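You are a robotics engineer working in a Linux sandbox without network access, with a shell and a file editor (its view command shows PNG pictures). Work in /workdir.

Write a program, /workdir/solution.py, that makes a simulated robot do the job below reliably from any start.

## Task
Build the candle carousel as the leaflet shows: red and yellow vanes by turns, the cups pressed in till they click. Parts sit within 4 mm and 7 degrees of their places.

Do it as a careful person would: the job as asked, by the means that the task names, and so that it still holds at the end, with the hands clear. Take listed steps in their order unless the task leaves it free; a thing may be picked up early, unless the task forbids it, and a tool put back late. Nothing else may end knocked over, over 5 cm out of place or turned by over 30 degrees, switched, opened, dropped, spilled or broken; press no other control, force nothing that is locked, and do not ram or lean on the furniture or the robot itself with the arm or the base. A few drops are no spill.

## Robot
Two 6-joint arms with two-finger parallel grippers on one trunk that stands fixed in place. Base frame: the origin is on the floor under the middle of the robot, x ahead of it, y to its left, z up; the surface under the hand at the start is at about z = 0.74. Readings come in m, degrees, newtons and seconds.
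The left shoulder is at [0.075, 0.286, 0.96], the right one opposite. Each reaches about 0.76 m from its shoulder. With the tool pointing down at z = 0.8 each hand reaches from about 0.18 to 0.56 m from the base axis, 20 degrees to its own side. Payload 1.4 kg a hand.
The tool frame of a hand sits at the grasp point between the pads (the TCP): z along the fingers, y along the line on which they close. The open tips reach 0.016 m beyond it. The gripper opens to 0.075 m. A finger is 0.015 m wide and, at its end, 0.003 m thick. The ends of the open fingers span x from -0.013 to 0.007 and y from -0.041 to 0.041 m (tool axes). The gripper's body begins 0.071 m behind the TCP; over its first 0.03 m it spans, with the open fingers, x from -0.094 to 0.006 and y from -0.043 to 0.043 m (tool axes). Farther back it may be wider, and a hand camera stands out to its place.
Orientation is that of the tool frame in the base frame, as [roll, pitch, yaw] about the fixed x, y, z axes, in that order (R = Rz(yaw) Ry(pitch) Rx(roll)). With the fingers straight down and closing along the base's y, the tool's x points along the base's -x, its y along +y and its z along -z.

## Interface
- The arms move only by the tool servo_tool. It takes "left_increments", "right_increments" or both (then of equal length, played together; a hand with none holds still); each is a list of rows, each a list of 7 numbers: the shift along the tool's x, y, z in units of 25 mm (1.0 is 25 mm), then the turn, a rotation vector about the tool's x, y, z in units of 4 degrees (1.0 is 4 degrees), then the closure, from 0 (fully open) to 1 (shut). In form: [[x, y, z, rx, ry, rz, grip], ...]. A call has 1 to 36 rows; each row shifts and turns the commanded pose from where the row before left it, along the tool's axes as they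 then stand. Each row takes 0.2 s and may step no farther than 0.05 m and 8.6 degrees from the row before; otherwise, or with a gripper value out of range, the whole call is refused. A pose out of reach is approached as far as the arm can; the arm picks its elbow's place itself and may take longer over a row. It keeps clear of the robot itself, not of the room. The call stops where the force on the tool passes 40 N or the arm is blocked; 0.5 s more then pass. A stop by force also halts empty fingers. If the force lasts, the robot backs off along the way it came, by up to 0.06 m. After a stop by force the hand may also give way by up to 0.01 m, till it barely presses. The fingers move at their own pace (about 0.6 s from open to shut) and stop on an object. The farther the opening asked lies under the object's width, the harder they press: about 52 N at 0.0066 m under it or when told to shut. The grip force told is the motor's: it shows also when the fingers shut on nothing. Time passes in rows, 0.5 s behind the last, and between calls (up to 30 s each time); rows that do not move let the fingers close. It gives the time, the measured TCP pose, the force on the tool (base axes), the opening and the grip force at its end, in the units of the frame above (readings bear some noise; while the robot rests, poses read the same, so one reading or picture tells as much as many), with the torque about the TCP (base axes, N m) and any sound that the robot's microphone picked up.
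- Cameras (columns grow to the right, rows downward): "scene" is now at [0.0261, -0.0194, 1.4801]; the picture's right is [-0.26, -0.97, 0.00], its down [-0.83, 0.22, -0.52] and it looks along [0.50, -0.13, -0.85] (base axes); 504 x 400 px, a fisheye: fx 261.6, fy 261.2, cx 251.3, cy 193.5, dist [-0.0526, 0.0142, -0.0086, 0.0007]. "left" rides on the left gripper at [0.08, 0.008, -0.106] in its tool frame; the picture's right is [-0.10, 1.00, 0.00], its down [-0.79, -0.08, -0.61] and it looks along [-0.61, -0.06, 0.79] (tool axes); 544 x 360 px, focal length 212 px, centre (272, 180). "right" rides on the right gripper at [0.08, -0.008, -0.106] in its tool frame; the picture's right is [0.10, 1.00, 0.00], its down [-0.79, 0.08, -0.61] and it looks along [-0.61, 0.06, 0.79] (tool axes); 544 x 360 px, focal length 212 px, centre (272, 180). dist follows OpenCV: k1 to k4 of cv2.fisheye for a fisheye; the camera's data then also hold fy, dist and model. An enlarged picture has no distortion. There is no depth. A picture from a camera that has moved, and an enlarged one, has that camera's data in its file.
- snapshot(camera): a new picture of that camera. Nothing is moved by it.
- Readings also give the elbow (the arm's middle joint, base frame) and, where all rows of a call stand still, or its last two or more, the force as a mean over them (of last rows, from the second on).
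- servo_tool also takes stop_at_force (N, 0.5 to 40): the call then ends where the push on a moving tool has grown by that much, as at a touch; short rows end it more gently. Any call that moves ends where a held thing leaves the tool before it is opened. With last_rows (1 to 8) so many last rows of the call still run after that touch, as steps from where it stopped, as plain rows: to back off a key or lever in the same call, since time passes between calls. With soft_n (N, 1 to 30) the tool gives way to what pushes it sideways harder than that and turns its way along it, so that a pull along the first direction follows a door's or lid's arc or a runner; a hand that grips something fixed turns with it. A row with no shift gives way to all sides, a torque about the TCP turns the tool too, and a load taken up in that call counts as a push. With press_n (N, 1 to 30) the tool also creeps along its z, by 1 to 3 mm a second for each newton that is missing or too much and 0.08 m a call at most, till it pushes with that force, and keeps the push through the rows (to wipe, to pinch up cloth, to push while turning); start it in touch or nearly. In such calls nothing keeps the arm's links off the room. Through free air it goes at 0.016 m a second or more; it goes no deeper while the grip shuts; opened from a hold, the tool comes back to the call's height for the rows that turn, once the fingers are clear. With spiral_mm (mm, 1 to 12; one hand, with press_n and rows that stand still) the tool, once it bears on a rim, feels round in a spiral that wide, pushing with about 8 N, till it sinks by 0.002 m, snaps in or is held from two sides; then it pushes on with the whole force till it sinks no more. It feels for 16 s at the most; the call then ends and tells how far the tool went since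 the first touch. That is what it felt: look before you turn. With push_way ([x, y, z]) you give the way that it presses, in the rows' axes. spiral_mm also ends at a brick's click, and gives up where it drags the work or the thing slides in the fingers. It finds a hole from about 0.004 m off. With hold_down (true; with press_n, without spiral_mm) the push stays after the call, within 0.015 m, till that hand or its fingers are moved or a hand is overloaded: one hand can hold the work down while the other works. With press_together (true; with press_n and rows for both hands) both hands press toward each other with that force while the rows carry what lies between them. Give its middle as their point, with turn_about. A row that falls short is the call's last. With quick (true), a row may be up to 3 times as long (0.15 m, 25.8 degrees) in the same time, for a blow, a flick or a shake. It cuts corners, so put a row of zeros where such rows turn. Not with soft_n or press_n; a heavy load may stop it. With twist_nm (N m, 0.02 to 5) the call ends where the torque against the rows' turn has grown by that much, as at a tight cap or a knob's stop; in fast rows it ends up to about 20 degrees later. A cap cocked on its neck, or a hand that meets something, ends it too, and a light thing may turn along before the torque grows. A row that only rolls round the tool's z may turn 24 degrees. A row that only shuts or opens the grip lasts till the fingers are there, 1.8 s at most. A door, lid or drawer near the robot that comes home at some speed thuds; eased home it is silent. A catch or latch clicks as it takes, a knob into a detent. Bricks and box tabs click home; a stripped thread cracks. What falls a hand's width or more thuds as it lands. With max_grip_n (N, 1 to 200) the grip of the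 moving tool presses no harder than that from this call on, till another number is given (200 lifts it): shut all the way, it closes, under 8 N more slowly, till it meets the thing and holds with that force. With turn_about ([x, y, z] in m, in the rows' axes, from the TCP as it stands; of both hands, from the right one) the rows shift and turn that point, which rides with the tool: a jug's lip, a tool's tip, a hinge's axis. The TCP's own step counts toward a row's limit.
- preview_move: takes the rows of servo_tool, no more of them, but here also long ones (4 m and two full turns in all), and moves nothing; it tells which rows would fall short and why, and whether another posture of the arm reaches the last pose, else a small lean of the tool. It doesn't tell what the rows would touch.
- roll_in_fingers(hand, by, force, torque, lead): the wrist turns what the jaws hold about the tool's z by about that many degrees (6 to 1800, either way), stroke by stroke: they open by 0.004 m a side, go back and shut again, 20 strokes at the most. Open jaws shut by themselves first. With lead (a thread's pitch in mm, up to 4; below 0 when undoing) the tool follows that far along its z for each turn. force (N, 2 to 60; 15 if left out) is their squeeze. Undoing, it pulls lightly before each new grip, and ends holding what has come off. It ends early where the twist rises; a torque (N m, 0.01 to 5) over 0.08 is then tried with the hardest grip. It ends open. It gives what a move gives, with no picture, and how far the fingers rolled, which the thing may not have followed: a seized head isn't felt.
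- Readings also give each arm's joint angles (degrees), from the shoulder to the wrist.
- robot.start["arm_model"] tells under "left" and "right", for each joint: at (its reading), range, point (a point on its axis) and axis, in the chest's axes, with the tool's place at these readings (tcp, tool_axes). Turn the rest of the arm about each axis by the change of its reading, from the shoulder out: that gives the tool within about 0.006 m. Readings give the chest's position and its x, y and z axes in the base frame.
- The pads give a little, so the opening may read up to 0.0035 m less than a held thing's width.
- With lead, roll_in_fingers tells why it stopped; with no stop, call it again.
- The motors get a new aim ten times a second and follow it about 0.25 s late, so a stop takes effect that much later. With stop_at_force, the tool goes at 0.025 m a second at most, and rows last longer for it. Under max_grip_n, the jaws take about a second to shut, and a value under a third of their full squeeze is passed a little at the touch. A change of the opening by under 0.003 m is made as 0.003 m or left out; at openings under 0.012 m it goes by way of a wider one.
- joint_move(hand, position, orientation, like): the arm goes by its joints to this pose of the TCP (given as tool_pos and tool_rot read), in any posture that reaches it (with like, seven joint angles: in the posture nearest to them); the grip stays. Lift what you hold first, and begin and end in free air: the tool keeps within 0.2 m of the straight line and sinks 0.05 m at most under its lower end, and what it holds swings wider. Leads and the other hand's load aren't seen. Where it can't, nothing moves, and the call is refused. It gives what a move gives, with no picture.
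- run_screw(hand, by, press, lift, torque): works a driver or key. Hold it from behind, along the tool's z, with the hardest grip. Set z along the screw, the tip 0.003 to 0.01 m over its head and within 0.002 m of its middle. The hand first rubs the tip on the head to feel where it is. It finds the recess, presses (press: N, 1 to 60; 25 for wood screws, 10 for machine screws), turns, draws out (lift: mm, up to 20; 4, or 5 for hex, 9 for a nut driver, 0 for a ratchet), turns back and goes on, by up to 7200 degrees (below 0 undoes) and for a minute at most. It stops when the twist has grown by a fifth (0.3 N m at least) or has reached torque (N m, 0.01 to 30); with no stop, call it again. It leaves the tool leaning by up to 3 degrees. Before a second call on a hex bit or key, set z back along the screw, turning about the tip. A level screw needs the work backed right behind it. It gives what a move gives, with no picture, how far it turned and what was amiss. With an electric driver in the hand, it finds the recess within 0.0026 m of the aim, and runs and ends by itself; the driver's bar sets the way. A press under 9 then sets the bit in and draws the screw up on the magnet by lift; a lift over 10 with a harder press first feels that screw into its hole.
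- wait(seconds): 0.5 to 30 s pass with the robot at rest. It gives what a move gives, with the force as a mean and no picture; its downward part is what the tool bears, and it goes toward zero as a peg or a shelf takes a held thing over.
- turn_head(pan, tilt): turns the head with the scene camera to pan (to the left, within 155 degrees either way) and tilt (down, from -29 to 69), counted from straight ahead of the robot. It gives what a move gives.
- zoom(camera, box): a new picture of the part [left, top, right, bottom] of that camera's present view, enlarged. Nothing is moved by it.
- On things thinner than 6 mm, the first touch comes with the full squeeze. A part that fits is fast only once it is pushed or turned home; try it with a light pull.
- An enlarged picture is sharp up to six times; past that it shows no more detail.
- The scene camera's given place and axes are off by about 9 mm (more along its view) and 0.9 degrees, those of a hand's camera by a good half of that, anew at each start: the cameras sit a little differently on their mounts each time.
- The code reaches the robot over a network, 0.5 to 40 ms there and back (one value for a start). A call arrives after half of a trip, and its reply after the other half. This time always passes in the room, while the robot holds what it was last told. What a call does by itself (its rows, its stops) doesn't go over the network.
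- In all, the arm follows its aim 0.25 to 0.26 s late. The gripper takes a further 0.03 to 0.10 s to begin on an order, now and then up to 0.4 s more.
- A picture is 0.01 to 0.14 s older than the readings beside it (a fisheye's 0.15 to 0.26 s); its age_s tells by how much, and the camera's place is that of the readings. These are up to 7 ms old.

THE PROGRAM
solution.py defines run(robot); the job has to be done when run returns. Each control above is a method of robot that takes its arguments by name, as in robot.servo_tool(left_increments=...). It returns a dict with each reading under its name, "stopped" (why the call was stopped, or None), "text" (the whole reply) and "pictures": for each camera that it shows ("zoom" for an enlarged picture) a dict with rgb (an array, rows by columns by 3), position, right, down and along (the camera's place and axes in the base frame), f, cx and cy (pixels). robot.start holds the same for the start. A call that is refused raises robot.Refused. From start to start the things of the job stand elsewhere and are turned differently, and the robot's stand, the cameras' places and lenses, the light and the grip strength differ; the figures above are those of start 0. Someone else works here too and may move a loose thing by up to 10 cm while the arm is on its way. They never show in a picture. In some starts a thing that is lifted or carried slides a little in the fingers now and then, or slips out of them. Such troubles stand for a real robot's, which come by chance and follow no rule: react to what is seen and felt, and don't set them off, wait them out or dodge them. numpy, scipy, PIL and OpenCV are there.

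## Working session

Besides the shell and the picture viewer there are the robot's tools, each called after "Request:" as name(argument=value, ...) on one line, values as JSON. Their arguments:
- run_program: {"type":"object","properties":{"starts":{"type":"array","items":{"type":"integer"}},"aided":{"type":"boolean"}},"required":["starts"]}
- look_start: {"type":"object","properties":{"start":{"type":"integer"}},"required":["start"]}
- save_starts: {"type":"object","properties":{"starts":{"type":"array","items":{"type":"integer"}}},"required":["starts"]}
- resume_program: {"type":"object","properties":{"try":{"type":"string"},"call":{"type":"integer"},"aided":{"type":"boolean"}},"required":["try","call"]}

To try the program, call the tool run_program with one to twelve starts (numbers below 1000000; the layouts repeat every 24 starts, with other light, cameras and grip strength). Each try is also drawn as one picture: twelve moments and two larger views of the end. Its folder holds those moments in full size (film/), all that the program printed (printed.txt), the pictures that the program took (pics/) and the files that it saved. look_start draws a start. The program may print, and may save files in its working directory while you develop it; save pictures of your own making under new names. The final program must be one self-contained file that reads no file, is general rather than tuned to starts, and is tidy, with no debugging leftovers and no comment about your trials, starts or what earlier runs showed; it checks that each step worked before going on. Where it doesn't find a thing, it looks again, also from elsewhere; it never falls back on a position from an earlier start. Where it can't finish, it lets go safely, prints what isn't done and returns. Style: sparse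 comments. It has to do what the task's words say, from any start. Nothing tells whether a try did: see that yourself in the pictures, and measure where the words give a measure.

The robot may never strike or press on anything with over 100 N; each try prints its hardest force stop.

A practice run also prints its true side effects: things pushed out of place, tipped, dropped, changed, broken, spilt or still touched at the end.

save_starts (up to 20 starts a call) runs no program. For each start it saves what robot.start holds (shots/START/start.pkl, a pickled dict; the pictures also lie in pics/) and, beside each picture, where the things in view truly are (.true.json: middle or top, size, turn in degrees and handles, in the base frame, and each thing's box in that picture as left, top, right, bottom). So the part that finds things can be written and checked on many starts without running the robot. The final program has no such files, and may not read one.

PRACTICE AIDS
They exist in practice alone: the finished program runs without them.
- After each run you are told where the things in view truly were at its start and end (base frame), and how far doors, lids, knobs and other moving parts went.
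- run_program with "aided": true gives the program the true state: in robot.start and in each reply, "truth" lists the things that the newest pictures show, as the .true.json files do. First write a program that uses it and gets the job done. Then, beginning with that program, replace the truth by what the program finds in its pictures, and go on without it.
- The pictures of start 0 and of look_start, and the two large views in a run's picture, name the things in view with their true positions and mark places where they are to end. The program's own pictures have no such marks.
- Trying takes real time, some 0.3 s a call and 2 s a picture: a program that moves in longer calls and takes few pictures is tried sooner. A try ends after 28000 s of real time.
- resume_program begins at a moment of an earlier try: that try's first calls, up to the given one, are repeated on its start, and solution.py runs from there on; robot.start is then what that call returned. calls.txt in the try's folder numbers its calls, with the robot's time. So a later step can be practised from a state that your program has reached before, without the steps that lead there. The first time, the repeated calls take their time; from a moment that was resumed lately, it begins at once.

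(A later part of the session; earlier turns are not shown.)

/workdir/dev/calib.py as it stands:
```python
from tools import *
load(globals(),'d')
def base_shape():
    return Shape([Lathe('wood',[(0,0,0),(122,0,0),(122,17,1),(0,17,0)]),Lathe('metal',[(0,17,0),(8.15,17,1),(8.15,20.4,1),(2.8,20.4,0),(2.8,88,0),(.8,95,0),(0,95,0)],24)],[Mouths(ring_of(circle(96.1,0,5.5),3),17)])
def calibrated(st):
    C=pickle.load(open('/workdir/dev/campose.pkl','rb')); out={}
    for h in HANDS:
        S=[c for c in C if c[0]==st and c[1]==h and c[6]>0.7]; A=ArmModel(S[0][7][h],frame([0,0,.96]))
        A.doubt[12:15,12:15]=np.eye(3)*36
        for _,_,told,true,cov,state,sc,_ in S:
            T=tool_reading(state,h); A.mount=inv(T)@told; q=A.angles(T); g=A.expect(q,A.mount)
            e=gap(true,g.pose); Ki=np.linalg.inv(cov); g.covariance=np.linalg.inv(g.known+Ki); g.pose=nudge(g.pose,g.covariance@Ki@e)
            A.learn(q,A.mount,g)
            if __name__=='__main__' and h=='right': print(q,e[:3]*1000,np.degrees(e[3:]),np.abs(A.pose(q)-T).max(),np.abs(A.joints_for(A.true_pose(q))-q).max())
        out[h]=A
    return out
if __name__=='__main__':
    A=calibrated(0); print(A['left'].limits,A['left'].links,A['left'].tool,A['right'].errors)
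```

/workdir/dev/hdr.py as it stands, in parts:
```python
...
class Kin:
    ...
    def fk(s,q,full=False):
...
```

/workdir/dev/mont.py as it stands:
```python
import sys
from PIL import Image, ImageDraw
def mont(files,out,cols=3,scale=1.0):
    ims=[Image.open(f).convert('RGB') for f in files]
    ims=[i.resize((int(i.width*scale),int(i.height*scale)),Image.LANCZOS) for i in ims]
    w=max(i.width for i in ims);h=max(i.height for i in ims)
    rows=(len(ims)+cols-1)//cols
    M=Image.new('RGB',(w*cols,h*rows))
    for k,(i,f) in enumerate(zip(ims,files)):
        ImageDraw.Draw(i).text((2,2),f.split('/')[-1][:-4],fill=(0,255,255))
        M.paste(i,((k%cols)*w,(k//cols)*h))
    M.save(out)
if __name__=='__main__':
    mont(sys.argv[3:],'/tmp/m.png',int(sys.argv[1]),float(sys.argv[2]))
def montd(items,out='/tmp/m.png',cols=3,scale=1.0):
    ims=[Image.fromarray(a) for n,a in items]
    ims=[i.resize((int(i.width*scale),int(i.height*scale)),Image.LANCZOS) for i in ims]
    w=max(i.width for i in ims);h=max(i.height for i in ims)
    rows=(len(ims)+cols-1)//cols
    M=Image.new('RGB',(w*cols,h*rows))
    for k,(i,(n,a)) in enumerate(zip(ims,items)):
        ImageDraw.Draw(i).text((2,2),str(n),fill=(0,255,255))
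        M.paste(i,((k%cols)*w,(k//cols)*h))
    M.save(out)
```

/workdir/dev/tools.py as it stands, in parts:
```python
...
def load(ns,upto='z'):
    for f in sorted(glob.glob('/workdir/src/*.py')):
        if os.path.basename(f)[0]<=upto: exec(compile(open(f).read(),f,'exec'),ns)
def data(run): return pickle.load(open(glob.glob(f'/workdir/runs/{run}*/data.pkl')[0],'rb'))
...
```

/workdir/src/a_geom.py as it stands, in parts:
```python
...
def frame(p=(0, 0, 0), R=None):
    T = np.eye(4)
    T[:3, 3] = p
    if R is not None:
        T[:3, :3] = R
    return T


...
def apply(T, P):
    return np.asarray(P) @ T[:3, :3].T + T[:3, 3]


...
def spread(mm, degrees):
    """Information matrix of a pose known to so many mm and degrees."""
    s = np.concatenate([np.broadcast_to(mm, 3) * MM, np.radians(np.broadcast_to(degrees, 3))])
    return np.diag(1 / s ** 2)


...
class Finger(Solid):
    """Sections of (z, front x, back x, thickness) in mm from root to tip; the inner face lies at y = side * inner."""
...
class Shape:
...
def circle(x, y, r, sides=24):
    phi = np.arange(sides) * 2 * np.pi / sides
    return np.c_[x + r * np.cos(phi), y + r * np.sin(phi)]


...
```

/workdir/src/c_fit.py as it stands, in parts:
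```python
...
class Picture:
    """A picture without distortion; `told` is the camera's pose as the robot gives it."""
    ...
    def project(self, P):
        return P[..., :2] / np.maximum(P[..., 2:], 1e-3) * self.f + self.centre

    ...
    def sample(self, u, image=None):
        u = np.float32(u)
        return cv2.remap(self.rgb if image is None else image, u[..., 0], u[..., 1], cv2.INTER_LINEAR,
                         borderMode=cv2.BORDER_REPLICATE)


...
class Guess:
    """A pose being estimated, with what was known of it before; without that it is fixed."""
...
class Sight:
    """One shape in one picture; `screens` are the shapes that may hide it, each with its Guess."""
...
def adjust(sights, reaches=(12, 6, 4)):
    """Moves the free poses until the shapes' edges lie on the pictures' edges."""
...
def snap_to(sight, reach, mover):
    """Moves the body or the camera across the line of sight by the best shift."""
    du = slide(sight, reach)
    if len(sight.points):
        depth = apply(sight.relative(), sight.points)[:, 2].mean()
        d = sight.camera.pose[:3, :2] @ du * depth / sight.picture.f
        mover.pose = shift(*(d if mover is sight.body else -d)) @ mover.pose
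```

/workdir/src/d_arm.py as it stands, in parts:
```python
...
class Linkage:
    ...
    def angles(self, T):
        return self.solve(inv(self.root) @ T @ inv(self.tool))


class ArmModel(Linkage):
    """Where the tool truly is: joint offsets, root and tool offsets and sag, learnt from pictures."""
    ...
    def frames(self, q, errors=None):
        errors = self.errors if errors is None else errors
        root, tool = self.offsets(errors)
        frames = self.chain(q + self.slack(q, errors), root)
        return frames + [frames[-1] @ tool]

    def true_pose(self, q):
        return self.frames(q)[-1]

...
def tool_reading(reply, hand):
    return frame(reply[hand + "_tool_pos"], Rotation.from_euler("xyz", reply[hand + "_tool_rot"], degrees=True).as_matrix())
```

View /tmp/m.png

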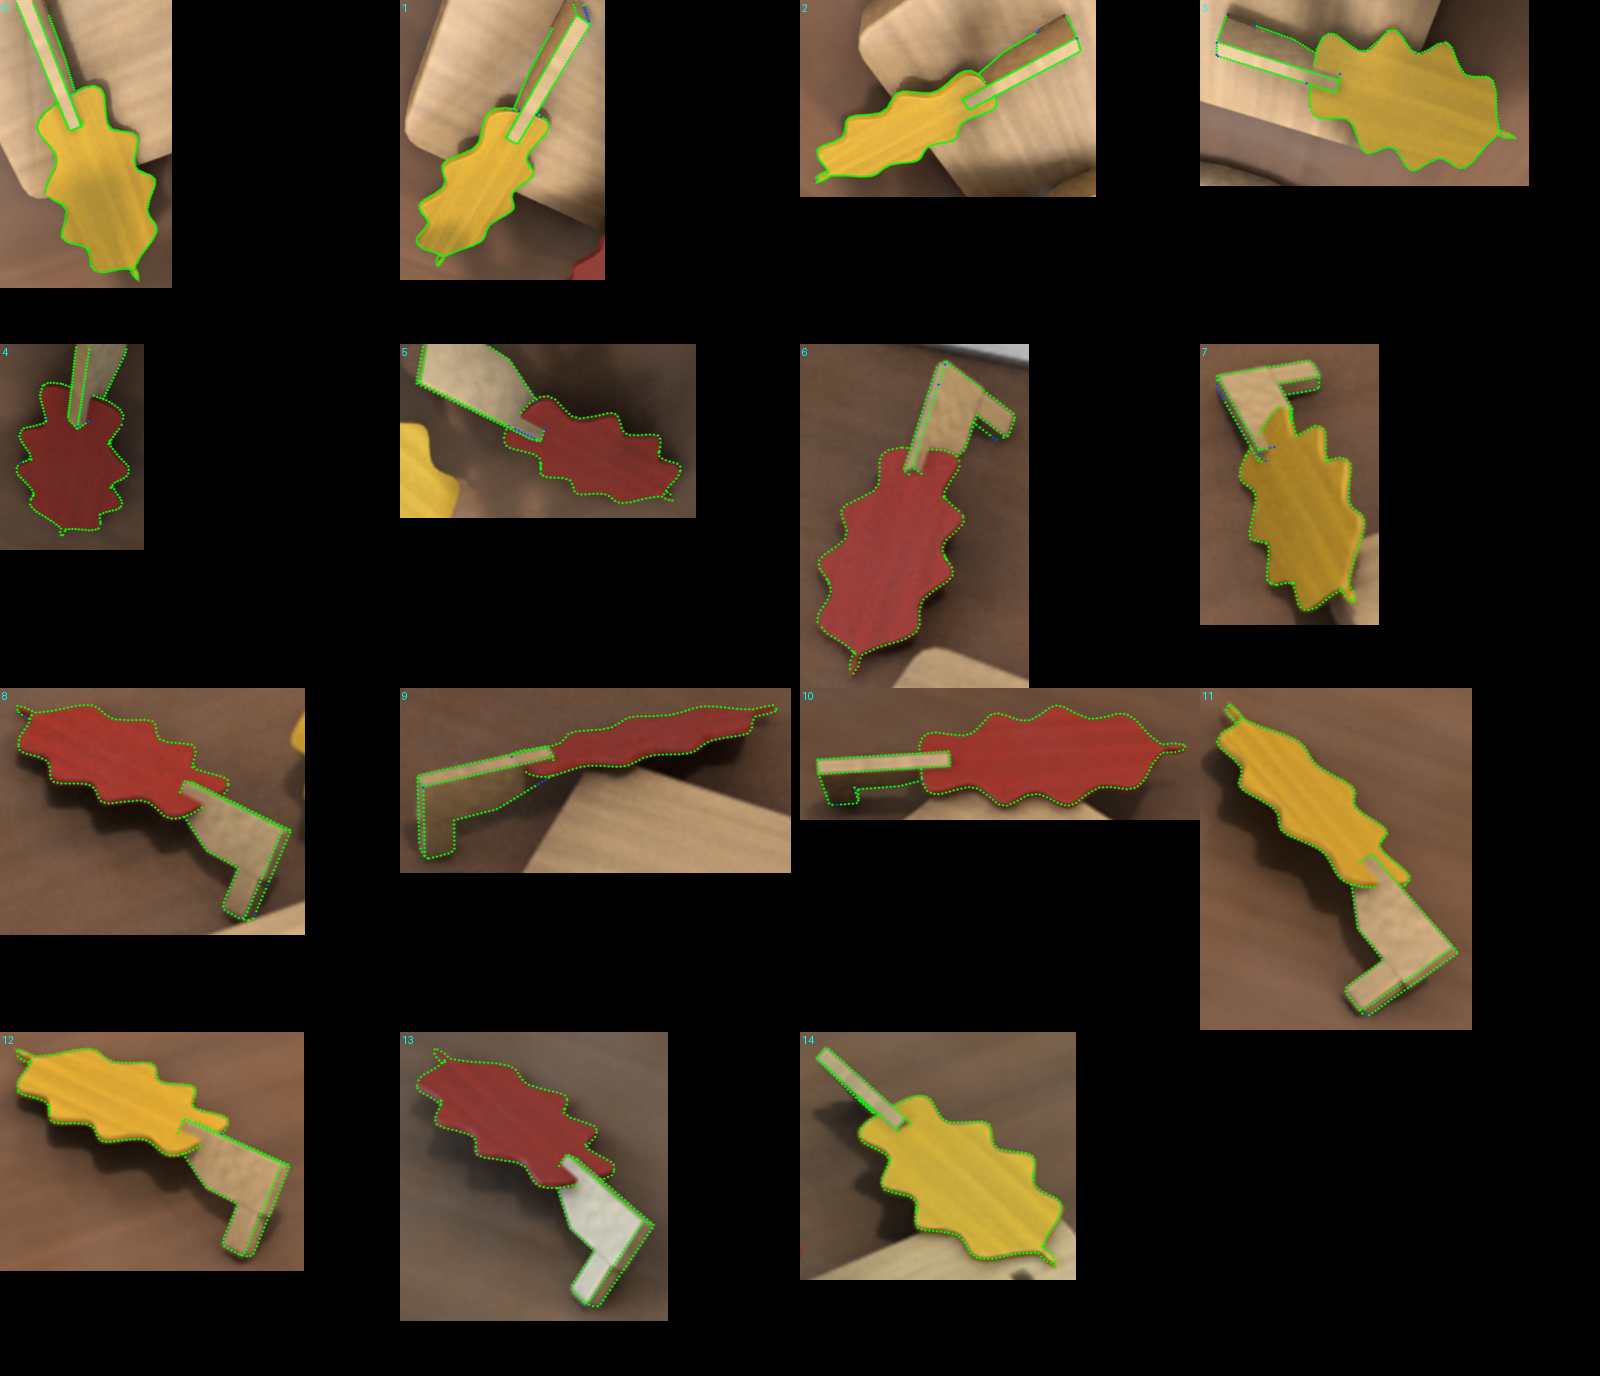

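```bash
cd /workdir/dev
python3 calib.py | tail -12; python3 -c "
from tools import *
for r in ('004_start0','005_start0','007_start0','010_start3'):
    try:
        d=data(r); D=d['D'] if isinstance(d,dict) else d[0]
        print(r,[(x[0],x[1]) if len(x)>2 else x[0] for x in D][:40])
    except Exception as e: print(r,e)
import json
for s in range(12):
    T={}
    for f in glob.glob(f'/workdir/shots/{s}/pics/*.true.json'):
        j=json.load(open(f)); j=j if isinstance(j,list) else j.get('things',j)
        for t in j: T[(t['name'],tuple(t['centre']))]=t
    print(s,len(T),[(t['centre'][:2],(t['yaw']+30)%120) for t in T.values() if 'base' in t['name']],sorted({t['name'] for t in T.values()}) if s==0 else '')
"
```

```text
[ 48.    39.97 -29.19 -23.71   5.77  19.67] [-0.6  -0.13 -0.26] [-0.28 -0.28 -0.02] 2.220446049250313e-16 0.0059833330102243565
[ 20.76  23.78   1.55 -44.09  23.39  23.06] [-0.59  1.3   0.56] [-0.35 -0.1  -0.04] 3.3306690738754696e-16 0.007216974183684499
[ 28.7   28.14 -18.59 -32.75   6.39  65.98] [ 1.35 -0.54  1.15] [-0.12  0.11 -0.09] 3.3306690738754696e-16 0.006511873423598047
[[-173.  148.]
 [ -88.  118.]
 [ -88.   85.]
 [-178.   -2.]
 [ -88.   88.]
 [-118.  118.]] [array([ 0.02, -0.  ,  0.  ]), array([0.  , 0.  , 0.26]), array([ 0.24, -0.  ,  0.06]), array([ 0.  ,  0.  , -0.07])] [[-1.    0.    0.   -0.04]
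 [ 0.    1.    0.   -0.  ]
 [ 0.    0.   -1.   -0.17]
 [ 0.    0.    0.    1.  ]] [  0.26  -0.97   0.83  -1.94  -2.1   -2.13  -6.62   2.98  -4.4   -0.36  -0.33   0.06  -1.46  -1.17 -11.78  -0.04   0.11   0.05   0.26   0.12   0.18]
004_start0 list index out of range
005_start0 list index out of range
007_start0 [('scene', 'scene'), ('fw', 'scene'), ('scene', 'scene'), ('roll', 'scene'), ('scene', 'scene'), ('rollc', 'scene'), ('left', 'left'), ('right', 'right'), ('right', 'right')]
010_start3 [('full', 'scene'), ('r0', 'scene'), ('full', 'scene'), ('r45', 'scene'), ('full', 'scene'), ('r90', 'scene'), ('full', 'scene'), ('r-45', 'scene'), ('full', 'scene'), ('r-90', 'scene'), ('full', 'scene'), ('far', 'scene'), ('own', 'right'), ('own', 'right'), ('own', 'right'), ('own', 'right')]
0 16 [([0.453, 0.001], 76.0)] ['candle cup', 'carousel base', 'carousel turntable', 'fan hub', 'peg pumpkin', 'red leaf vane', 'slim candle', 'yellow leaf vane']
1 16 [([0.485, -0.026], 49.0)] 
2 16 [([0.454, 0.032], 48.0)] 
3 16 [([0.482, 0.086], 91.0)] 
4 16 [([0.464, 0.084], 66.0)] 
5 16 [([0.476, 0.101], 50.0)] 
6 16 [([0.494, -0.006], 73.0)] 
7 16 [([0.514, 0.033], 62.0)] 
8 16 [([0.487, -0.004], 62.0)] 
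9 16 [([0.51, -0.006], 71.0)] 
10 16 [([0.523, -0.007], 79.0)] 
11 16 [([0.514, 0.038], 86.0)] 
```

```bash
cd /workdir/dev; cat > view_balls.py <<'E'
from calib import *
import calib
globals().update({k:v for k,v in calib.__dict__.items() if not k.startswith('__')})
from basic import fish_px,pin_px
def line(a,b,r,n): return [(*p,r) for p in np.linspace(a,b,n)]
LINKS={1:line((0,0,60),(0,0,264),48,5),2:line((0,0,0),(60,0,55),45,2)[1:]+line((100,0,60),(245,0,60),40,4),3:line((0,0,-35),(0,0,-70),42,2),
 4:line((40,0,0),(40,0,-30),36,2),
 6:[(-44,y,-72,17) for y in (-36,-12,12,36)]+[(x,y,-72,16) for x in (-10,-80) for y in (-30,0,30)]+line((-44,0,-95),(-44,0,-140),34,3)+line((0,0,-113),(60,0,-108),9,6)+[(80,-8,-106,18)]}
ims=[]
for run,st in (('010_start3',3),('007_start0',0)):
  A=calibrated(st); print(A['right'].links[0]*1000,[l*1000 for l in A['right'].links],A['right'].tool[:3,3]*1000)
  for n,cam,c,state,_ in data(run)['D']:
    if cam!='scene' or n=='full' and len(ims): continue
    im=c['rgb'].copy(); k=2 if 'dist' in c else 1; im=cv2.resize(im,None,fx=k,fy=k)
    px=fish_px if 'dist' in c else pin_px
    for h in HANDS:
        F=A[h].frames(A[h].angles(tool_reading(state,h)))
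        for i,B in LINKS.items():
            for b in B:
                P=apply(F[i],np.array(b[:3])*MM); u=px(c,P)*k; dd=P-c['position']
                if dd@c['along']>0.05: cv2.circle(im,tuple(int(x) for x in u),int(b[3]*MM*c['f']*k/np.linalg.norm(dd)),(0,255,0),1)
    ims.append((n,cv2.resize(im,(int(im.shape[1]*504/im.shape[0]),504))))
montd(ims[:9],cols=3,scale=.9)
E
python3 view_balls.py
```

```text
[20. -0.  0.] [array([20., -0.,  0.]), array([ -0.03,   0.  , 264.03]), array([245.02,   0.  ,  59.96]), array([ -0.  ,  -0.  , -74.01])] [ -44.02   -0.   -166.26]
[19.98 -0.    0.  ] [array([19.98, -0.  ,  0.  ]), array([  0.04,   0.  , 264.01]), array([244.97,  -0.  ,  59.99]), array([ -0.04,   0.  , -73.96])] [ -43.92   -0.   -166.34]
```

View /tmp/m.png

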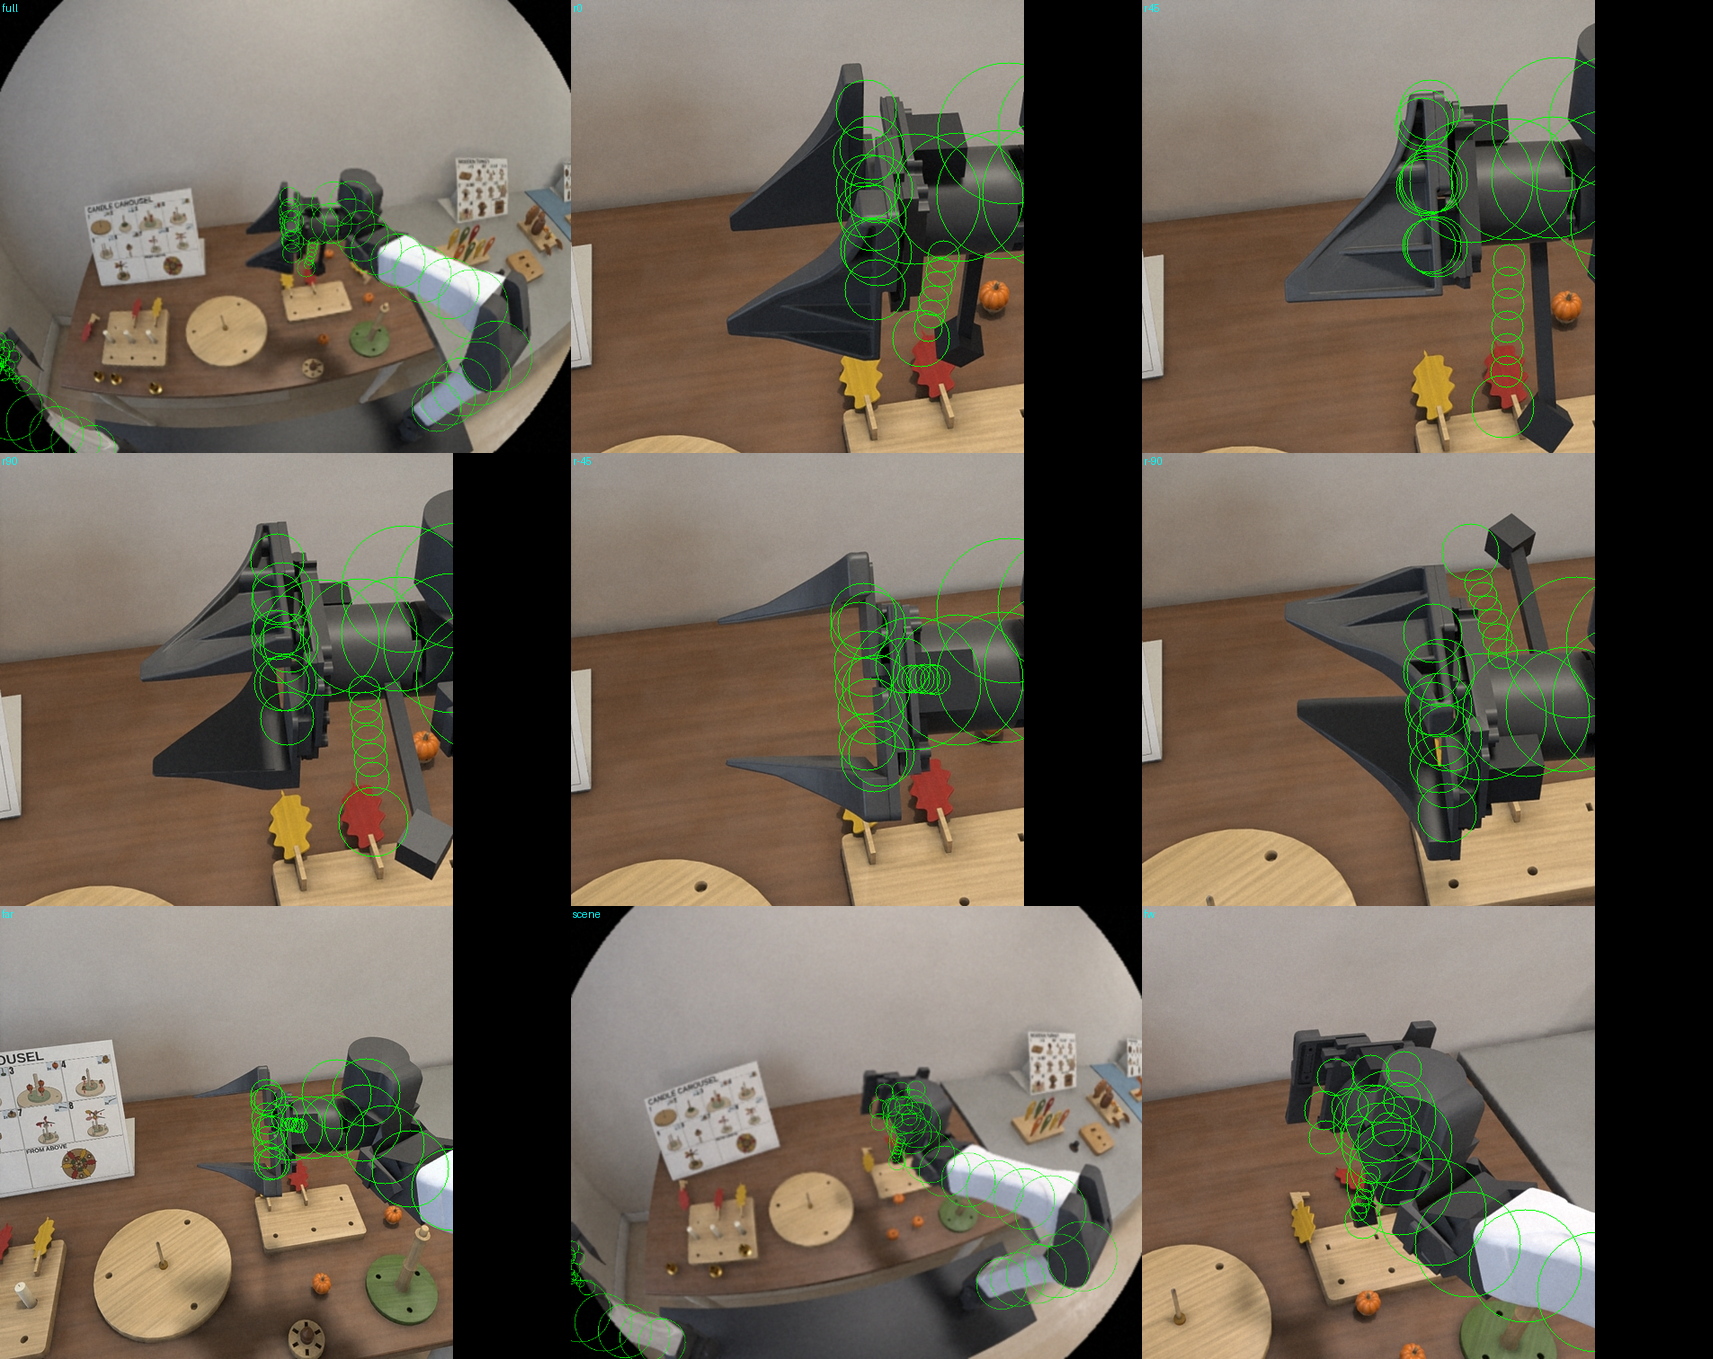

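```bash
cd /workdir/dev; cat > view_hand.py <<'E'
from calib import *
import calib
globals().update({k:v for k,v in calib.__dict__.items() if not k.startswith('__')})
SEC=[(-58,8.5,-75,22),(-30,8.5,-40,12.9),(-14,8.5,-27.5,6.4),(16,7,-5.7,2.3)]
A=calibrated(3); ims=[]
for n,cam,c,state,_ in data('010_start3')['D']:
    if n not in('r45','r-45','r90'): continue
    h='right'; pic=Picture(c); T=A[h].true_pose(A[h].angles(tool_reading(state,h)))
    sh=Shape([Finger(SEC,state['right_opening']/2+.3*MM,s) for s in(1,-1)]); b=Guess(T,spread(10,.7)); s=Sight(pic,Guess(pic.told),sh,b); snap_to(s,45,b); adjust([s],(10,6,4))
    eye=apply(inv(b.pose),pic.told[:3,3]); print(n,s.score,eye)
    zs,us=np.meshgrid(np.arange(30,-230,-.4),np.arange(-110,110,.4))
    G=np.stack([us,0*us,zs],-1) if n!='r-45' else np.stack([0*us-20,us,zs],-1)
    im=np.clip(pic.sample(pic.project(apply(inv(pic.told)@b.pose,G*MM)))*1.6,0,255).astype(np.uint8)
    for z in range(20,-230,-20): cv2.line(im,(int((30-z)/.4),0),(int((30-z)/.4),550),(0,200,0),1); cv2.putText(im,str(z),(int((30-z)/.4),20),0,.4,(255,255,0))
    for u in range(-100,110,20): cv2.line(im,(0,int((u+110)/.4)),(650,int((u+110)/.4)),(0,200,0),1); cv2.putText(im,str(u),(0,int((u+110)/.4)),0,.4,(255,255,0))
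    ims.append((n,im))
montd(ims,cols=3,scale=.9)
E
python3 view_hand.py
```

```text
r45 0.6924749045585281 [-0.02  0.52 -0.02]
r90 0.6294248034450204 [ 0.34  0.38 -0.01]
r-45 0.6252498074405521 [-0.51 -0.01 -0.06]
```

View /tmp/m.png

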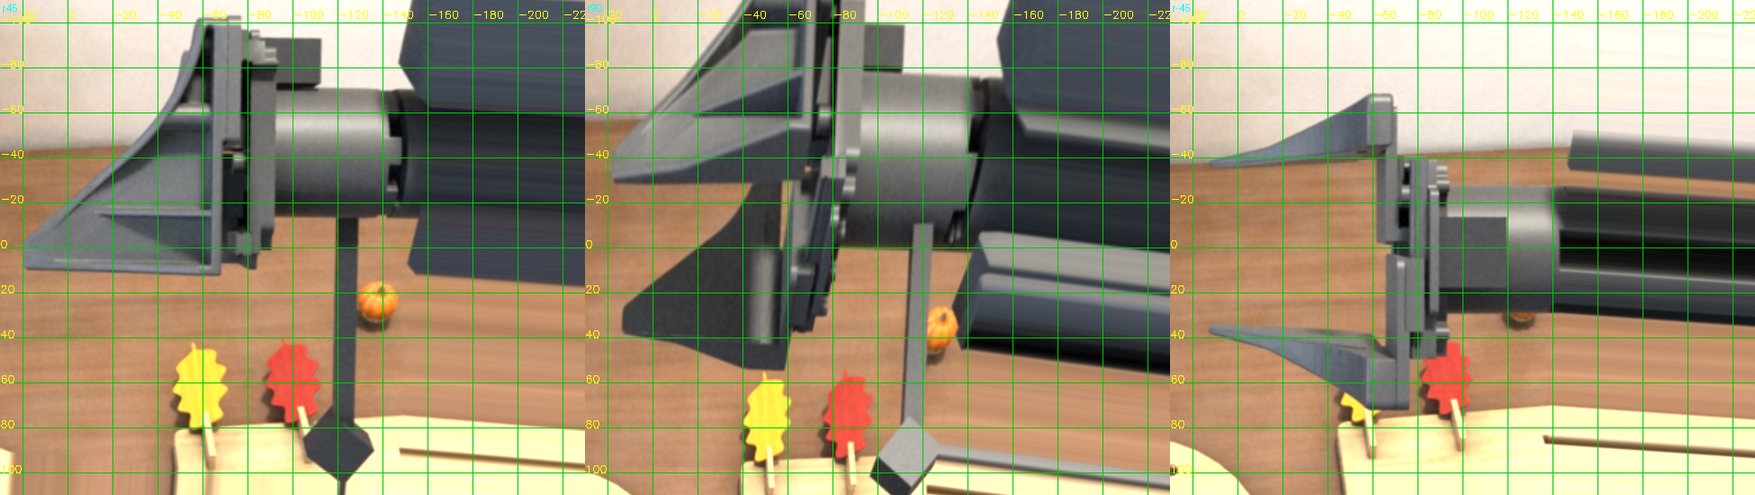

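```bash
cd /workdir/dev; python3 -c "
from tools import *
out=pickle.load(open('../runs/011_start0/out.pkl','rb'))
L=[o for o in out if o[0]=='loop']; q0=L[0][1]
for o in L: print('%5.2f'%(o[1]-q0)[0],(o[2]-q0)*[1,1,-1,1,1,1],o[3])
for n in('d1','d2','d3','side'):
    E=np.array([o[2]-o[1] for o in out if o[0]==n]); print(n,E.mean(0),E.std(0))
"
```

```text
 0.00 [-0.09 -0.71 -0.54  0.17 -0.24 -0.42] [-0.7, -0.9, 0.2]
 0.15 [-0.02 -0.56 -0.48  0.09 -0.21 -0.36] [-0.7, -0.5, -0.2]
 0.30 [ 0.25 -0.17  0.1   0.37  0.12  0.04] [-0.7, -0.5, -0.2]
 0.45 [ 0.42 -0.15  0.13  0.39  0.21  0.19] [-1.2, -1.0, 1.3]
 0.60 [ 0.42 -0.15  0.13  0.39  0.21  0.19] [-0.6, -0.6, 0.1]
 0.75 [ 0.49 -0.11  0.15  0.36  0.24  0.25] [-0.1, -0.1, 0.2]
 0.90 [0.7  0.77 1.2  1.34 0.48 0.7 ] [-0.8, -0.4, -0.1]
 1.05 [0.79 0.67 1.08 1.22 0.43 0.78] [-1.6, -0.7, -0.4]
 1.20 [0.93 0.66 1.04 1.2  0.49 0.9 ] [-0.9, 0.0, -0.2]
 1.35 [1.04 0.72 1.1  1.19 0.55 1.  ] [-0.3, -1.2, 0.0]
 1.50 [1.36 1.06 1.49 1.76 1.18 1.29] [0.0, -0.7, 0.1]
 1.50 [1.35 1.06 1.54 1.81 1.18 1.28] [0.2, -1.1, 1.0]
 1.35 [1.35 1.14 1.56 1.65 1.19 1.28] [-1.5, -1.2, 0.0]
 1.20 [1.26 1.19 1.62 1.57 1.15 1.2 ] [-1.0, 0.4, 0.4]
 1.05 [1.18 1.17 1.62 1.58 1.15 1.21] [-0.4, -0.3, 0.2]
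 0.90 [1.11 1.17 1.62 1.58 1.12 1.16] [0.2, 0.6, -0.4]
 0.75 [1.04 1.16 1.28 1.05 1.04 1.18] [0.7, 0.4, 0.1]
 0.60 [0.87 1.07 0.98 0.94 1.   1.12] [-0.8, 1.5, 0.9]
 0.45 [0.61 1.16 1.17 1.12 0.53 0.62] [0.5, 0.8, 0.4]
 0.30 [0.58 1.15 1.19 1.15 0.62 0.6 ] [0.6, 0.7, 1.5]
 0.15 [0.49 1.05 0.8  0.76 0.57 0.52] [1.3, 1.2, 0.7]
 0.00 [0.3  0.71 0.06 0.06 0.29 0.18] [1.2, 0.7, -0.3]
-0.15 [0.12 0.72 0.13 0.11 0.2  0.02] [0.0, 1.0, -0.3]
-0.30 [-0.08  0.68  0.12  0.14  0.1  -0.15] [0.3, 0.7, 0.1]
-0.45 [-0.27  0.36 -0.15 -0.12  0.01 -0.15] [1.2, 1.3, 0.5]
-0.60 [-0.35  0.09 -0.54 -0.42 -0.28 -0.48] [1.1, 1.7, -0.7]
-0.75 [-0.38  0.04 -0.61 -0.45 -0.19 -0.5 ] [0.8, 0.4, 0.2]
-0.90 [-0.46  0.04 -0.57 -0.41 -0.23 -0.57] [0.8, 0.3, -0.5]
-1.05 [-0.68 -0.12 -0.63 -0.61 -0.54 -0.94] [0.6, 0.5, -0.2]
-1.20 [-0.72 -0.04 -0.49 -0.45 -0.51 -0.88] [0.9, 1.1, 0.9]
-1.35 [-0.85 -0.07 -0.55 -0.58 -0.52 -0.91] [0.6, 0.2, 0.3]
-1.50 [-1.26 -0.56 -1.2  -1.33 -1.29 -1.35] [0.3, 1.5, 0.0]
-1.50 [-1.26 -0.57 -1.18 -1.31 -1.29 -1.35] [1.7, 0.8, 0.5]
-1.35 [-1.14 -0.59 -1.17 -1.28 -1.13 -1.24] [1.5, 1.5, 0.0]
-1.20 [-1.08 -0.55 -1.16 -1.3  -1.15 -1.28] [1.1, 0.7, -0.1]
-1.05 [-1.08 -0.55 -1.16 -1.3  -1.15 -1.28] [1.1, -0.3, 0.2]
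-0.90 [-0.97 -0.53 -0.99 -0.75 -1.14 -1.27] [-0.7, 0.2, 0.4]
-0.75 [-0.93 -0.54 -1.   -0.75 -1.12 -1.24] [0.1, -0.8, -0.8]
-0.60 [-0.67 -0.53 -0.8  -0.37 -0.89 -0.67] [-1.7, -0.6, 0.0]
-0.45 [-0.66 -0.6  -0.92 -0.52 -0.88 -0.66] [-0.8, -0.4, -0.3]
-0.30 [-0.66 -0.61 -0.93 -0.52 -0.98 -0.66] [-0.9, -1.1, 0.4]
-0.15 [-0.39 -0.58 -0.84 -0.46 -0.85 -0.43] [-0.9, -0.2, -0.1]
 0.00 [-0.08 -0.54 -0.69 -0.25 -0.14 -0.24] [-0.7, -0.7, -0.7]
d1 [ 0.04 -0.03  0.15  0.06 -0.01  0.01] [0.05 0.2  0.14 0.2  0.08 0.11]
d2 [ 0.09  0.08  0.26 -0.04  0.03  0.15] [0.05 0.28 0.2  0.27 0.1  0.08]
d3 [ 0.09 -0.03  0.3  -0.11 -0.03  0.1 ] [0.07 0.21 0.15 0.24 0.12 0.13]
side [ 0.24  0.18 -0.1   0.18  0.36  0.41] [0.07 0.27 0.19 0.24 0.15 0.1 ]
```

```bash
cd /workdir/dev; python3 -c "
from tools import *
load(globals(),'d')
from kin import *
d=data('011_start0'); M=ArmModel(d['model']['right'],frame([0,0,.96]))
out=pickle.load(open('../runs/011_start0/out.pkl','rb'))
exec(open('hdr.py').read()); K=Kin(d['model']['right'])
def F(q): p,R=K.fk(q); return frame(p,R)
L=[o for o in out if o[0]=='loop']; T0=F(L[0][1])
for o in L[:34]: e=gap(F(o[2]),F(o[1])); m=gap(F(o[2]),T0); print(e[:3]*1000,np.degrees(e[3:]),'  ',m[:3]*1000,np.degrees(m[3:]))
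for n in('d1','d2','d3','side'):
    E=np.array([gap(F(o[2]),F(o[1])) for o in out if o[0]==n])*[1e3,1e3,1e3,57,57,57]; print(n,E.mean(0),E.std(0))
print(d['L'][5][4])
"
```

```text
[-1.89 -1.8   2.4 ] [-0.   0.   0.4]    [-1.89 -1.8   2.4 ] [-0.   0.   0.4]
[-1.24 -1.85  2.27] [ 0.13 -0.09  0.45]    [-1.79 -1.1   1.7 ] [-0.   0.   0.4]
[-0.48 -0.51  2.55] [ 0.14 -0.14  0.26]    [-1.6   0.99  1.4 ] [-0.13  0.03  0.15]
[-0.62 -0.16  3.12] [ 0.27 -0.23  0.31]    [-2.29  2.1   1.4 ] [-0.13  0.03  0.15]
[-0.05 -0.9   3.69] [ 0.4  -0.31  0.37]    [-2.29  2.1   1.4 ] [-0.13  0.03  0.15]
[ 0.31 -1.15  4.06] [ 0.54 -0.4   0.42]    [-2.49  2.6   1.2 ] [-0.13  0.03  0.15]
[ 0.38 -0.49  2.13] [0.21 0.17 0.18]    [-2.99  4.   -1.3 ] [-0.59  0.69 -0.15]
[ 0.35 -0.43  3.  ] [0.47 0.06 0.28]    [-3.59  4.8  -1.  ] [-0.46  0.66 -0.1 ]
[ 0.23 -0.37  3.46] [ 0.61 -0.02  0.33]    [-4.29  5.6  -1.1 ] [-0.46  0.66 -0.1 ]
[ 0.5  -0.31  3.83] [ 0.75 -0.1   0.38]    [-4.59  6.4  -1.3 ] [-0.46  0.66 -0.1 ]
[-0.12 -0.65  3.1 ] [ 0.24 -0.02  0.2 ]    [-5.79  6.8  -2.6 ] [-1.1   0.82 -0.35]
[-0.02 -0.65  3.3 ] [ 0.24 -0.02  0.2 ]    [-5.69  6.8  -2.4 ] [-1.1   0.82 -0.35]
[-0.1   0.49  2.43] [ 0.16 -0.03  0.14]    [-5.19  7.2  -2.7 ] [-1.04  0.73 -0.35]
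[0.23 1.03 1.96] [ 0.08 -0.03  0.09]    [-4.29  7.   -2.6 ] [-0.99  0.65 -0.35]
[0.05 1.17 1.5 ] [-0.06  0.05 -0.07]    [-3.89  6.4  -2.5 ] [-0.99  0.65 -0.45]
[-0.22  1.51  0.93] [-0.19  0.14 -0.12]    [-3.59  6.   -2.5 ] [-0.99  0.65 -0.45]
[-0.29  2.15 -0.74] [-0.14  0.11 -0.22]    [-3.09  5.9  -3.6 ] [-0.8   0.54 -0.5 ]
[-0.85  1.2  -2.11] [-0.33  0.27 -0.38]    [-3.09  4.2  -4.4 ] [-0.86  0.62 -0.6 ]
[-0.62  1.04 -2.58] [-0.38  0.54 -0.04]    [-2.29  3.3  -4.3 ] [-0.77  0.8  -0.2 ]
[-0.88  1.39 -3.06] [-0.58  0.58 -0.14]    [-1.99  2.9  -4.2 ] [-0.84  0.75 -0.25]
[-1.34  1.35 -4.43] [-0.66  0.58 -0.19]    [-1.89  2.1  -5.  ] [-0.79  0.67 -0.25]
[-1.79  0.9  -5.4 ] [-0.54  0.47  0.  ]    [-1.79  0.9  -5.4 ] [-0.54  0.47  0.  ]
[-1.45  0.65 -5.77] [-0.68  0.56 -0.05]    [-0.89 -0.1  -5.2 ] [-0.54  0.47  0.  ]
[-1.2   0.11 -6.15] [-0.81  0.65 -0.11]    [-0.09 -1.4  -5.  ] [-0.54  0.47  0.  ]
[-0.95 -0.23 -5.32] [-0.69  0.55 -0.31]    [ 0.71 -2.5  -3.6 ] [-0.3   0.28 -0.15]
[-1.8   0.23 -5.4 ] [-0.64  0.53 -0.02]    [ 0.41 -2.8  -3.1 ] [-0.12  0.16  0.2 ]
[-2.24  0.49 -5.97] [-0.84  0.57 -0.13]    [ 0.51 -3.3  -3.1 ] [-0.19  0.11  0.15]
[-2.38  0.76 -6.35] [-0.97  0.66 -0.18]    [ 0.91 -3.8  -2.9 ] [-0.19  0.11  0.15]
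[-1.62  0.92 -5.73] [-0.86  0.56  0.01]    [ 2.21 -4.4  -1.7 ] [ 0.06 -0.08  0.4 ]
[-1.95  1.39 -6.4 ] [-1.04  0.74 -0.14]    [ 2.41 -4.7  -1.8 ] [-0.   0.   0.3]
[-1.69  1.46 -6.88] [-1.11  0.76 -0.3 ]    [ 3.21 -5.4  -1.7 ] [ 0.06 -0.08  0.2 ]
[-1.12  1.03 -6.06] [-0.54  0.61 -0.  ]    [ 4.31 -6.6  -0.3 ] [ 0.76 -0.32  0.55]
[-1.12  1.03 -5.96] [-0.54  0.61 -0.  ]    [ 4.31 -6.6  -0.2 ] [ 0.76 -0.32  0.55]
[-0.99  0.76 -5.18] [-0.48  0.46  0.  ]    [ 3.91 -6.1   0.  ] [ 0.68 -0.37  0.5 ]
d1 [-1.04 -0.25 -0.66 -0.09  0.15  0.04] [0.7  0.52 1.84 0.12 0.23 0.12]
d2 [-1.56 -0.13 -2.01 -0.13  0.27 -0.05] [0.83 0.85 2.26 0.24 0.38 0.09]
d3 [-1.42  0.1  -1.28 -0.03  0.17  0.02] [0.62 0.56 1.19 0.14 0.24 0.12]
side [-1.13  0.83 -1.15 -0.24  0.15 -0.29] [0.51 0.5  2.48 0.18 0.19 0.11]
time_s: 8.6
left_tool_pos: [0.1986, 0.5474, 1.0]
left_tool_rot: [179.8, 9.9, -120.0]
left_contact_force: [-0.2, -0.4, -1.1]
left_ft_torque: [0.02, 0.0, 0.0]
left_opening: 0.075
left_grip_force: 0.0
left_joint angles: [-60.6, 3.1, 0.0, 96.0, 71.0, 90.1, -0.6]
left_elbow: [0.0771, 0.3299, 1.2239]
right_tool_pos: [0.4484, -0.019, 0.8814]
right_tool_rot: [-179.9, 29.9, -144.8]
right_contact_force: [-0.7, -0.5, -0.2]
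right_ft_torque: [0.03, 0.0, -0.02]
right_opening: 0.075
right_grip_force: 0.1
right_joint angles: [36.0, 31.2, 0.0, 89.7, 29.3, 90.5, 0.7]
right_elbow: [0.187, -0.2079, 1.1861]
right joints allow a turn about the tool's z of: [120.0, -120.0]
chest position: [0.0, -0.0, 0.9601]
chest axes: [[1.0, 0.0, 0.0], [0.0, 1.0, 0.0], [0.0, 0.0, 1.0]]
head pan, tilt: [-15.1, 58.7]
```

```bash
cd /workdir/dev; python3 -c "
from tools import *
d=data('011_start0')
for l in d['L'][3:30]: s=l[3]; print(s['right_tool_pos'],s['right_tool_rot'],s['right_joint angles'],s['right_elbow'],np.round(l[1][0],3))
"
```

```text
[0.4481, -0.0218, 0.8824] [-180.0, 30.0, -144.6] [35.7, 30.6, 0.0, 90.4, 29.0, 90.1, 0.2] [0.1848, -0.2102, 1.187] [ 0.  0. -0. -0. -0.  0.  0.]
[0.4482, -0.0211, 0.8817] [-180.0, 30.0, -144.6] [35.7, 30.9, 0.0, 90.2, 29.0, 90.1, 0.3] [0.1861, -0.2089, 1.1869] [0.01 0.04 0.02 0.02 0.04 0.01 0.  ]
[0.4484, -0.019, 0.8814] [-179.9, 29.9, -144.8] [36.0, 31.2, 0.0, 89.7, 29.3, 90.5, 0.7] [0.187, -0.2079, 1.1861] [0.01 0.04 0.02 0.02 0.04 0.01 0.  ]
[0.4477, -0.0179, 0.8814] [-179.9, 29.9, -144.8] [36.1, 31.2, 0.0, 89.6, 29.2, 90.6, 0.8] [0.1869, -0.2072, 1.1861] [0.01 0.04 0.02 0.02 0.04 0.   0.  ]
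[0.4477, -0.0179, 0.8814] [-179.9, 29.9, -144.8] [36.1, 31.2, 0.0, 89.6, 29.3, 90.6, 0.8] [0.1869, -0.2072, 1.1861] [0.01 0.04 0.02 0.02 0.04 0.   0.  ]
[0.4475, -0.0174, 0.8812] [-179.9, 29.9, -144.8] [36.2, 31.2, 0.0, 89.7, 29.2, 90.6, 0.9] [0.1869, -0.2072, 1.1861] [0.01 0.04 0.02 0.02 0.04 0.   0.  ]
[0.447, -0.016, 0.8787] [-179.9, 29.1, -145.1] [36.4, 32.0, 0.0, 88.7, 30.1, 90.8, 1.4] [0.1889, -0.2052, 1.1841] [0.01 0.04 0.02 0.02 0.04 0.   0.  ]
[0.4464, -0.0152, 0.879] [-180.0, 29.2, -145.1] [36.6, 32.0, 0.0, 88.7, 30.1, 90.9, 1.5] [0.188, -0.205, 1.1842] [0.01 0.04 0.02 0.02 0.04 0.   0.  ]
[0.4457, -0.0144, 0.8789] [-180.0, 29.2, -145.1] [36.7, 32.0, 0.0, 88.7, 30.1, 90.9, 1.6] [0.188, -0.204, 1.184] [0.01 0.04 0.02 0.02 0.04 0.   0.  ]
[0.4454, -0.0136, 0.8787] [-180.0, 29.2, -145.1] [36.8, 32.0, 0.0, 88.7, 30.1, 91.0, 1.6] [0.188, -0.204, 1.184] [0.01 0.04 0.02 0.02 0.04 0.   0.  ]
[0.4442, -0.0132, 0.8774] [-179.5, 28.7, -145.1] [37.1, 32.4, 0.0, 88.4, 30.5, 91.6, 1.9] [0.189, -0.203, 1.183] [0.01 0.04 0.02 0.02 0.04 0.   0.  ]
[0.4443, -0.0132, 0.8776] [-179.5, 28.7, -145.1] [37.1, 32.4, 0.0, 88.3, 30.5, 91.6, 1.9] [0.189, -0.203, 1.183] [0. 0. 0. 0. 0. 0. 0.]
[0.4448, -0.0128, 0.8773] [-179.5, 28.8, -145.1] [37.1, 32.5, 0.0, 88.2, 30.6, 91.6, 1.9] [0.1889, -0.202, 1.1828] [-0.01 -0.04 -0.02 -0.02 -0.04 -0.    0.  ]
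[0.4457, -0.013, 0.8774] [-179.5, 28.9, -145.1] [37.0, 32.5, 0.0, 88.2, 30.4, 91.5, 1.9] [0.1889, -0.2031, 1.1829] [-0.01 -0.04 -0.02 -0.02 -0.04 -0.    0.  ]
[0.4461, -0.0136, 0.8775] [-179.5, 28.9, -145.2] [36.9, 32.5, 0.0, 88.2, 30.4, 91.5, 1.8] [0.1889, -0.2031, 1.1829] [-0.01 -0.04 -0.02 -0.02 -0.04 -0.    0.  ]
[0.4464, -0.014, 0.8775] [-179.5, 28.9, -145.2] [36.8, 32.5, 0.0, 88.2, 30.4, 91.5, 1.8] [0.1899, -0.2029, 1.183] [-0.01 -0.04 -0.02 -0.02 -0.04 -0.    0.  ]
[0.4469, -0.0141, 0.8764] [-179.6, 29.1, -145.3] [36.8, 32.5, 0.0, 88.6, 29.9, 91.3, 1.8] [0.1899, -0.2029, 1.183] [-0.01 -0.04 -0.02 -0.02 -0.04 -0.    0.  ]
[0.4469, -0.0158, 0.8756] [-179.6, 29.0, -145.4] [36.6, 32.5, 0.0, 88.7, 29.9, 91.3, 1.7] [0.1899, -0.2029, 1.183] [-0.01 -0.04 -0.02 -0.02 -0.04 -0.    0.  ]
[0.4477, -0.0167, 0.8757] [-179.8, 28.9, -145.1] [36.4, 32.5, 0.0, 88.7, 29.9, 90.9, 1.3] [0.1901, -0.2039, 1.183] [-0.01 -0.04 -0.02 -0.02 -0.04 -0.    0.  ]
[0.448, -0.0171, 0.8758] [-179.7, 28.9, -145.1] [36.3, 32.5, 0.0, 88.7, 29.9, 91.0, 1.3] [0.1901, -0.2039, 1.183] [-0.01 -0.04 -0.02 -0.02 -0.04 -0.    0.  ]
[0.4481, -0.0179, 0.875] [-179.7, 29.0, -145.1] [36.3, 32.4, 0.0, 89.0, 29.6, 91.0, 1.2] [0.1901, -0.2039, 1.183] [-0.01 -0.04 -0.02 -0.02 -0.04 -0.01  0.  ]
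[0.4482, -0.0191, 0.8746] [-179.8, 29.3, -144.9] [36.0, 32.1, 0.0, 89.6, 29.0, 90.6, 0.8] [0.1899, -0.206, 1.184] [-0.01 -0.04 -0.02 -0.02 -0.04 -0.01  0.  ]
[0.4491, -0.0201, 0.8748] [-179.8, 29.3, -144.9] [35.9, 32.1, 0.0, 89.6, 29.0, 90.6, 0.7] [0.1899, -0.206, 1.184] [-0.01 -0.04 -0.02 -0.02 -0.04 -0.01  0.  ]
[0.4499, -0.0214, 0.875] [-179.8, 29.3, -144.9] [35.7, 32.1, 0.0, 89.6, 29.0, 90.5, 0.5] [0.1899, -0.207, 1.1841] [-0.01 -0.04 -0.02 -0.02 -0.04 -0.01  0.  ]
[0.4507, -0.0225, 0.8764] [-179.9, 29.6, -145.1] [35.5, 31.7, 0.0, 89.9, 28.8, 90.4, 0.5] [0.189, -0.2081, 1.185] [-0.01 -0.04 -0.02 -0.02 -0.04 -0.01  0.  ]
[0.4504, -0.0228, 0.8769] [-180.0, 29.8, -144.8] [35.4, 31.4, 0.0, 90.3, 28.5, 90.2, 0.2] [0.188, -0.209, 1.185] [-0.01 -0.04 -0.02 -0.02 -0.04 -0.01  0.  ]
[0.4505, -0.0233, 0.8769] [-179.9, 29.8, -144.8] [35.4, 31.4, 0.0, 90.3, 28.5, 90.2, 0.2] [0.1892, -0.209, 1.1849] [-0.01 -0.04 -0.02 -0.02 -0.04 -0.01  0.  ]
```

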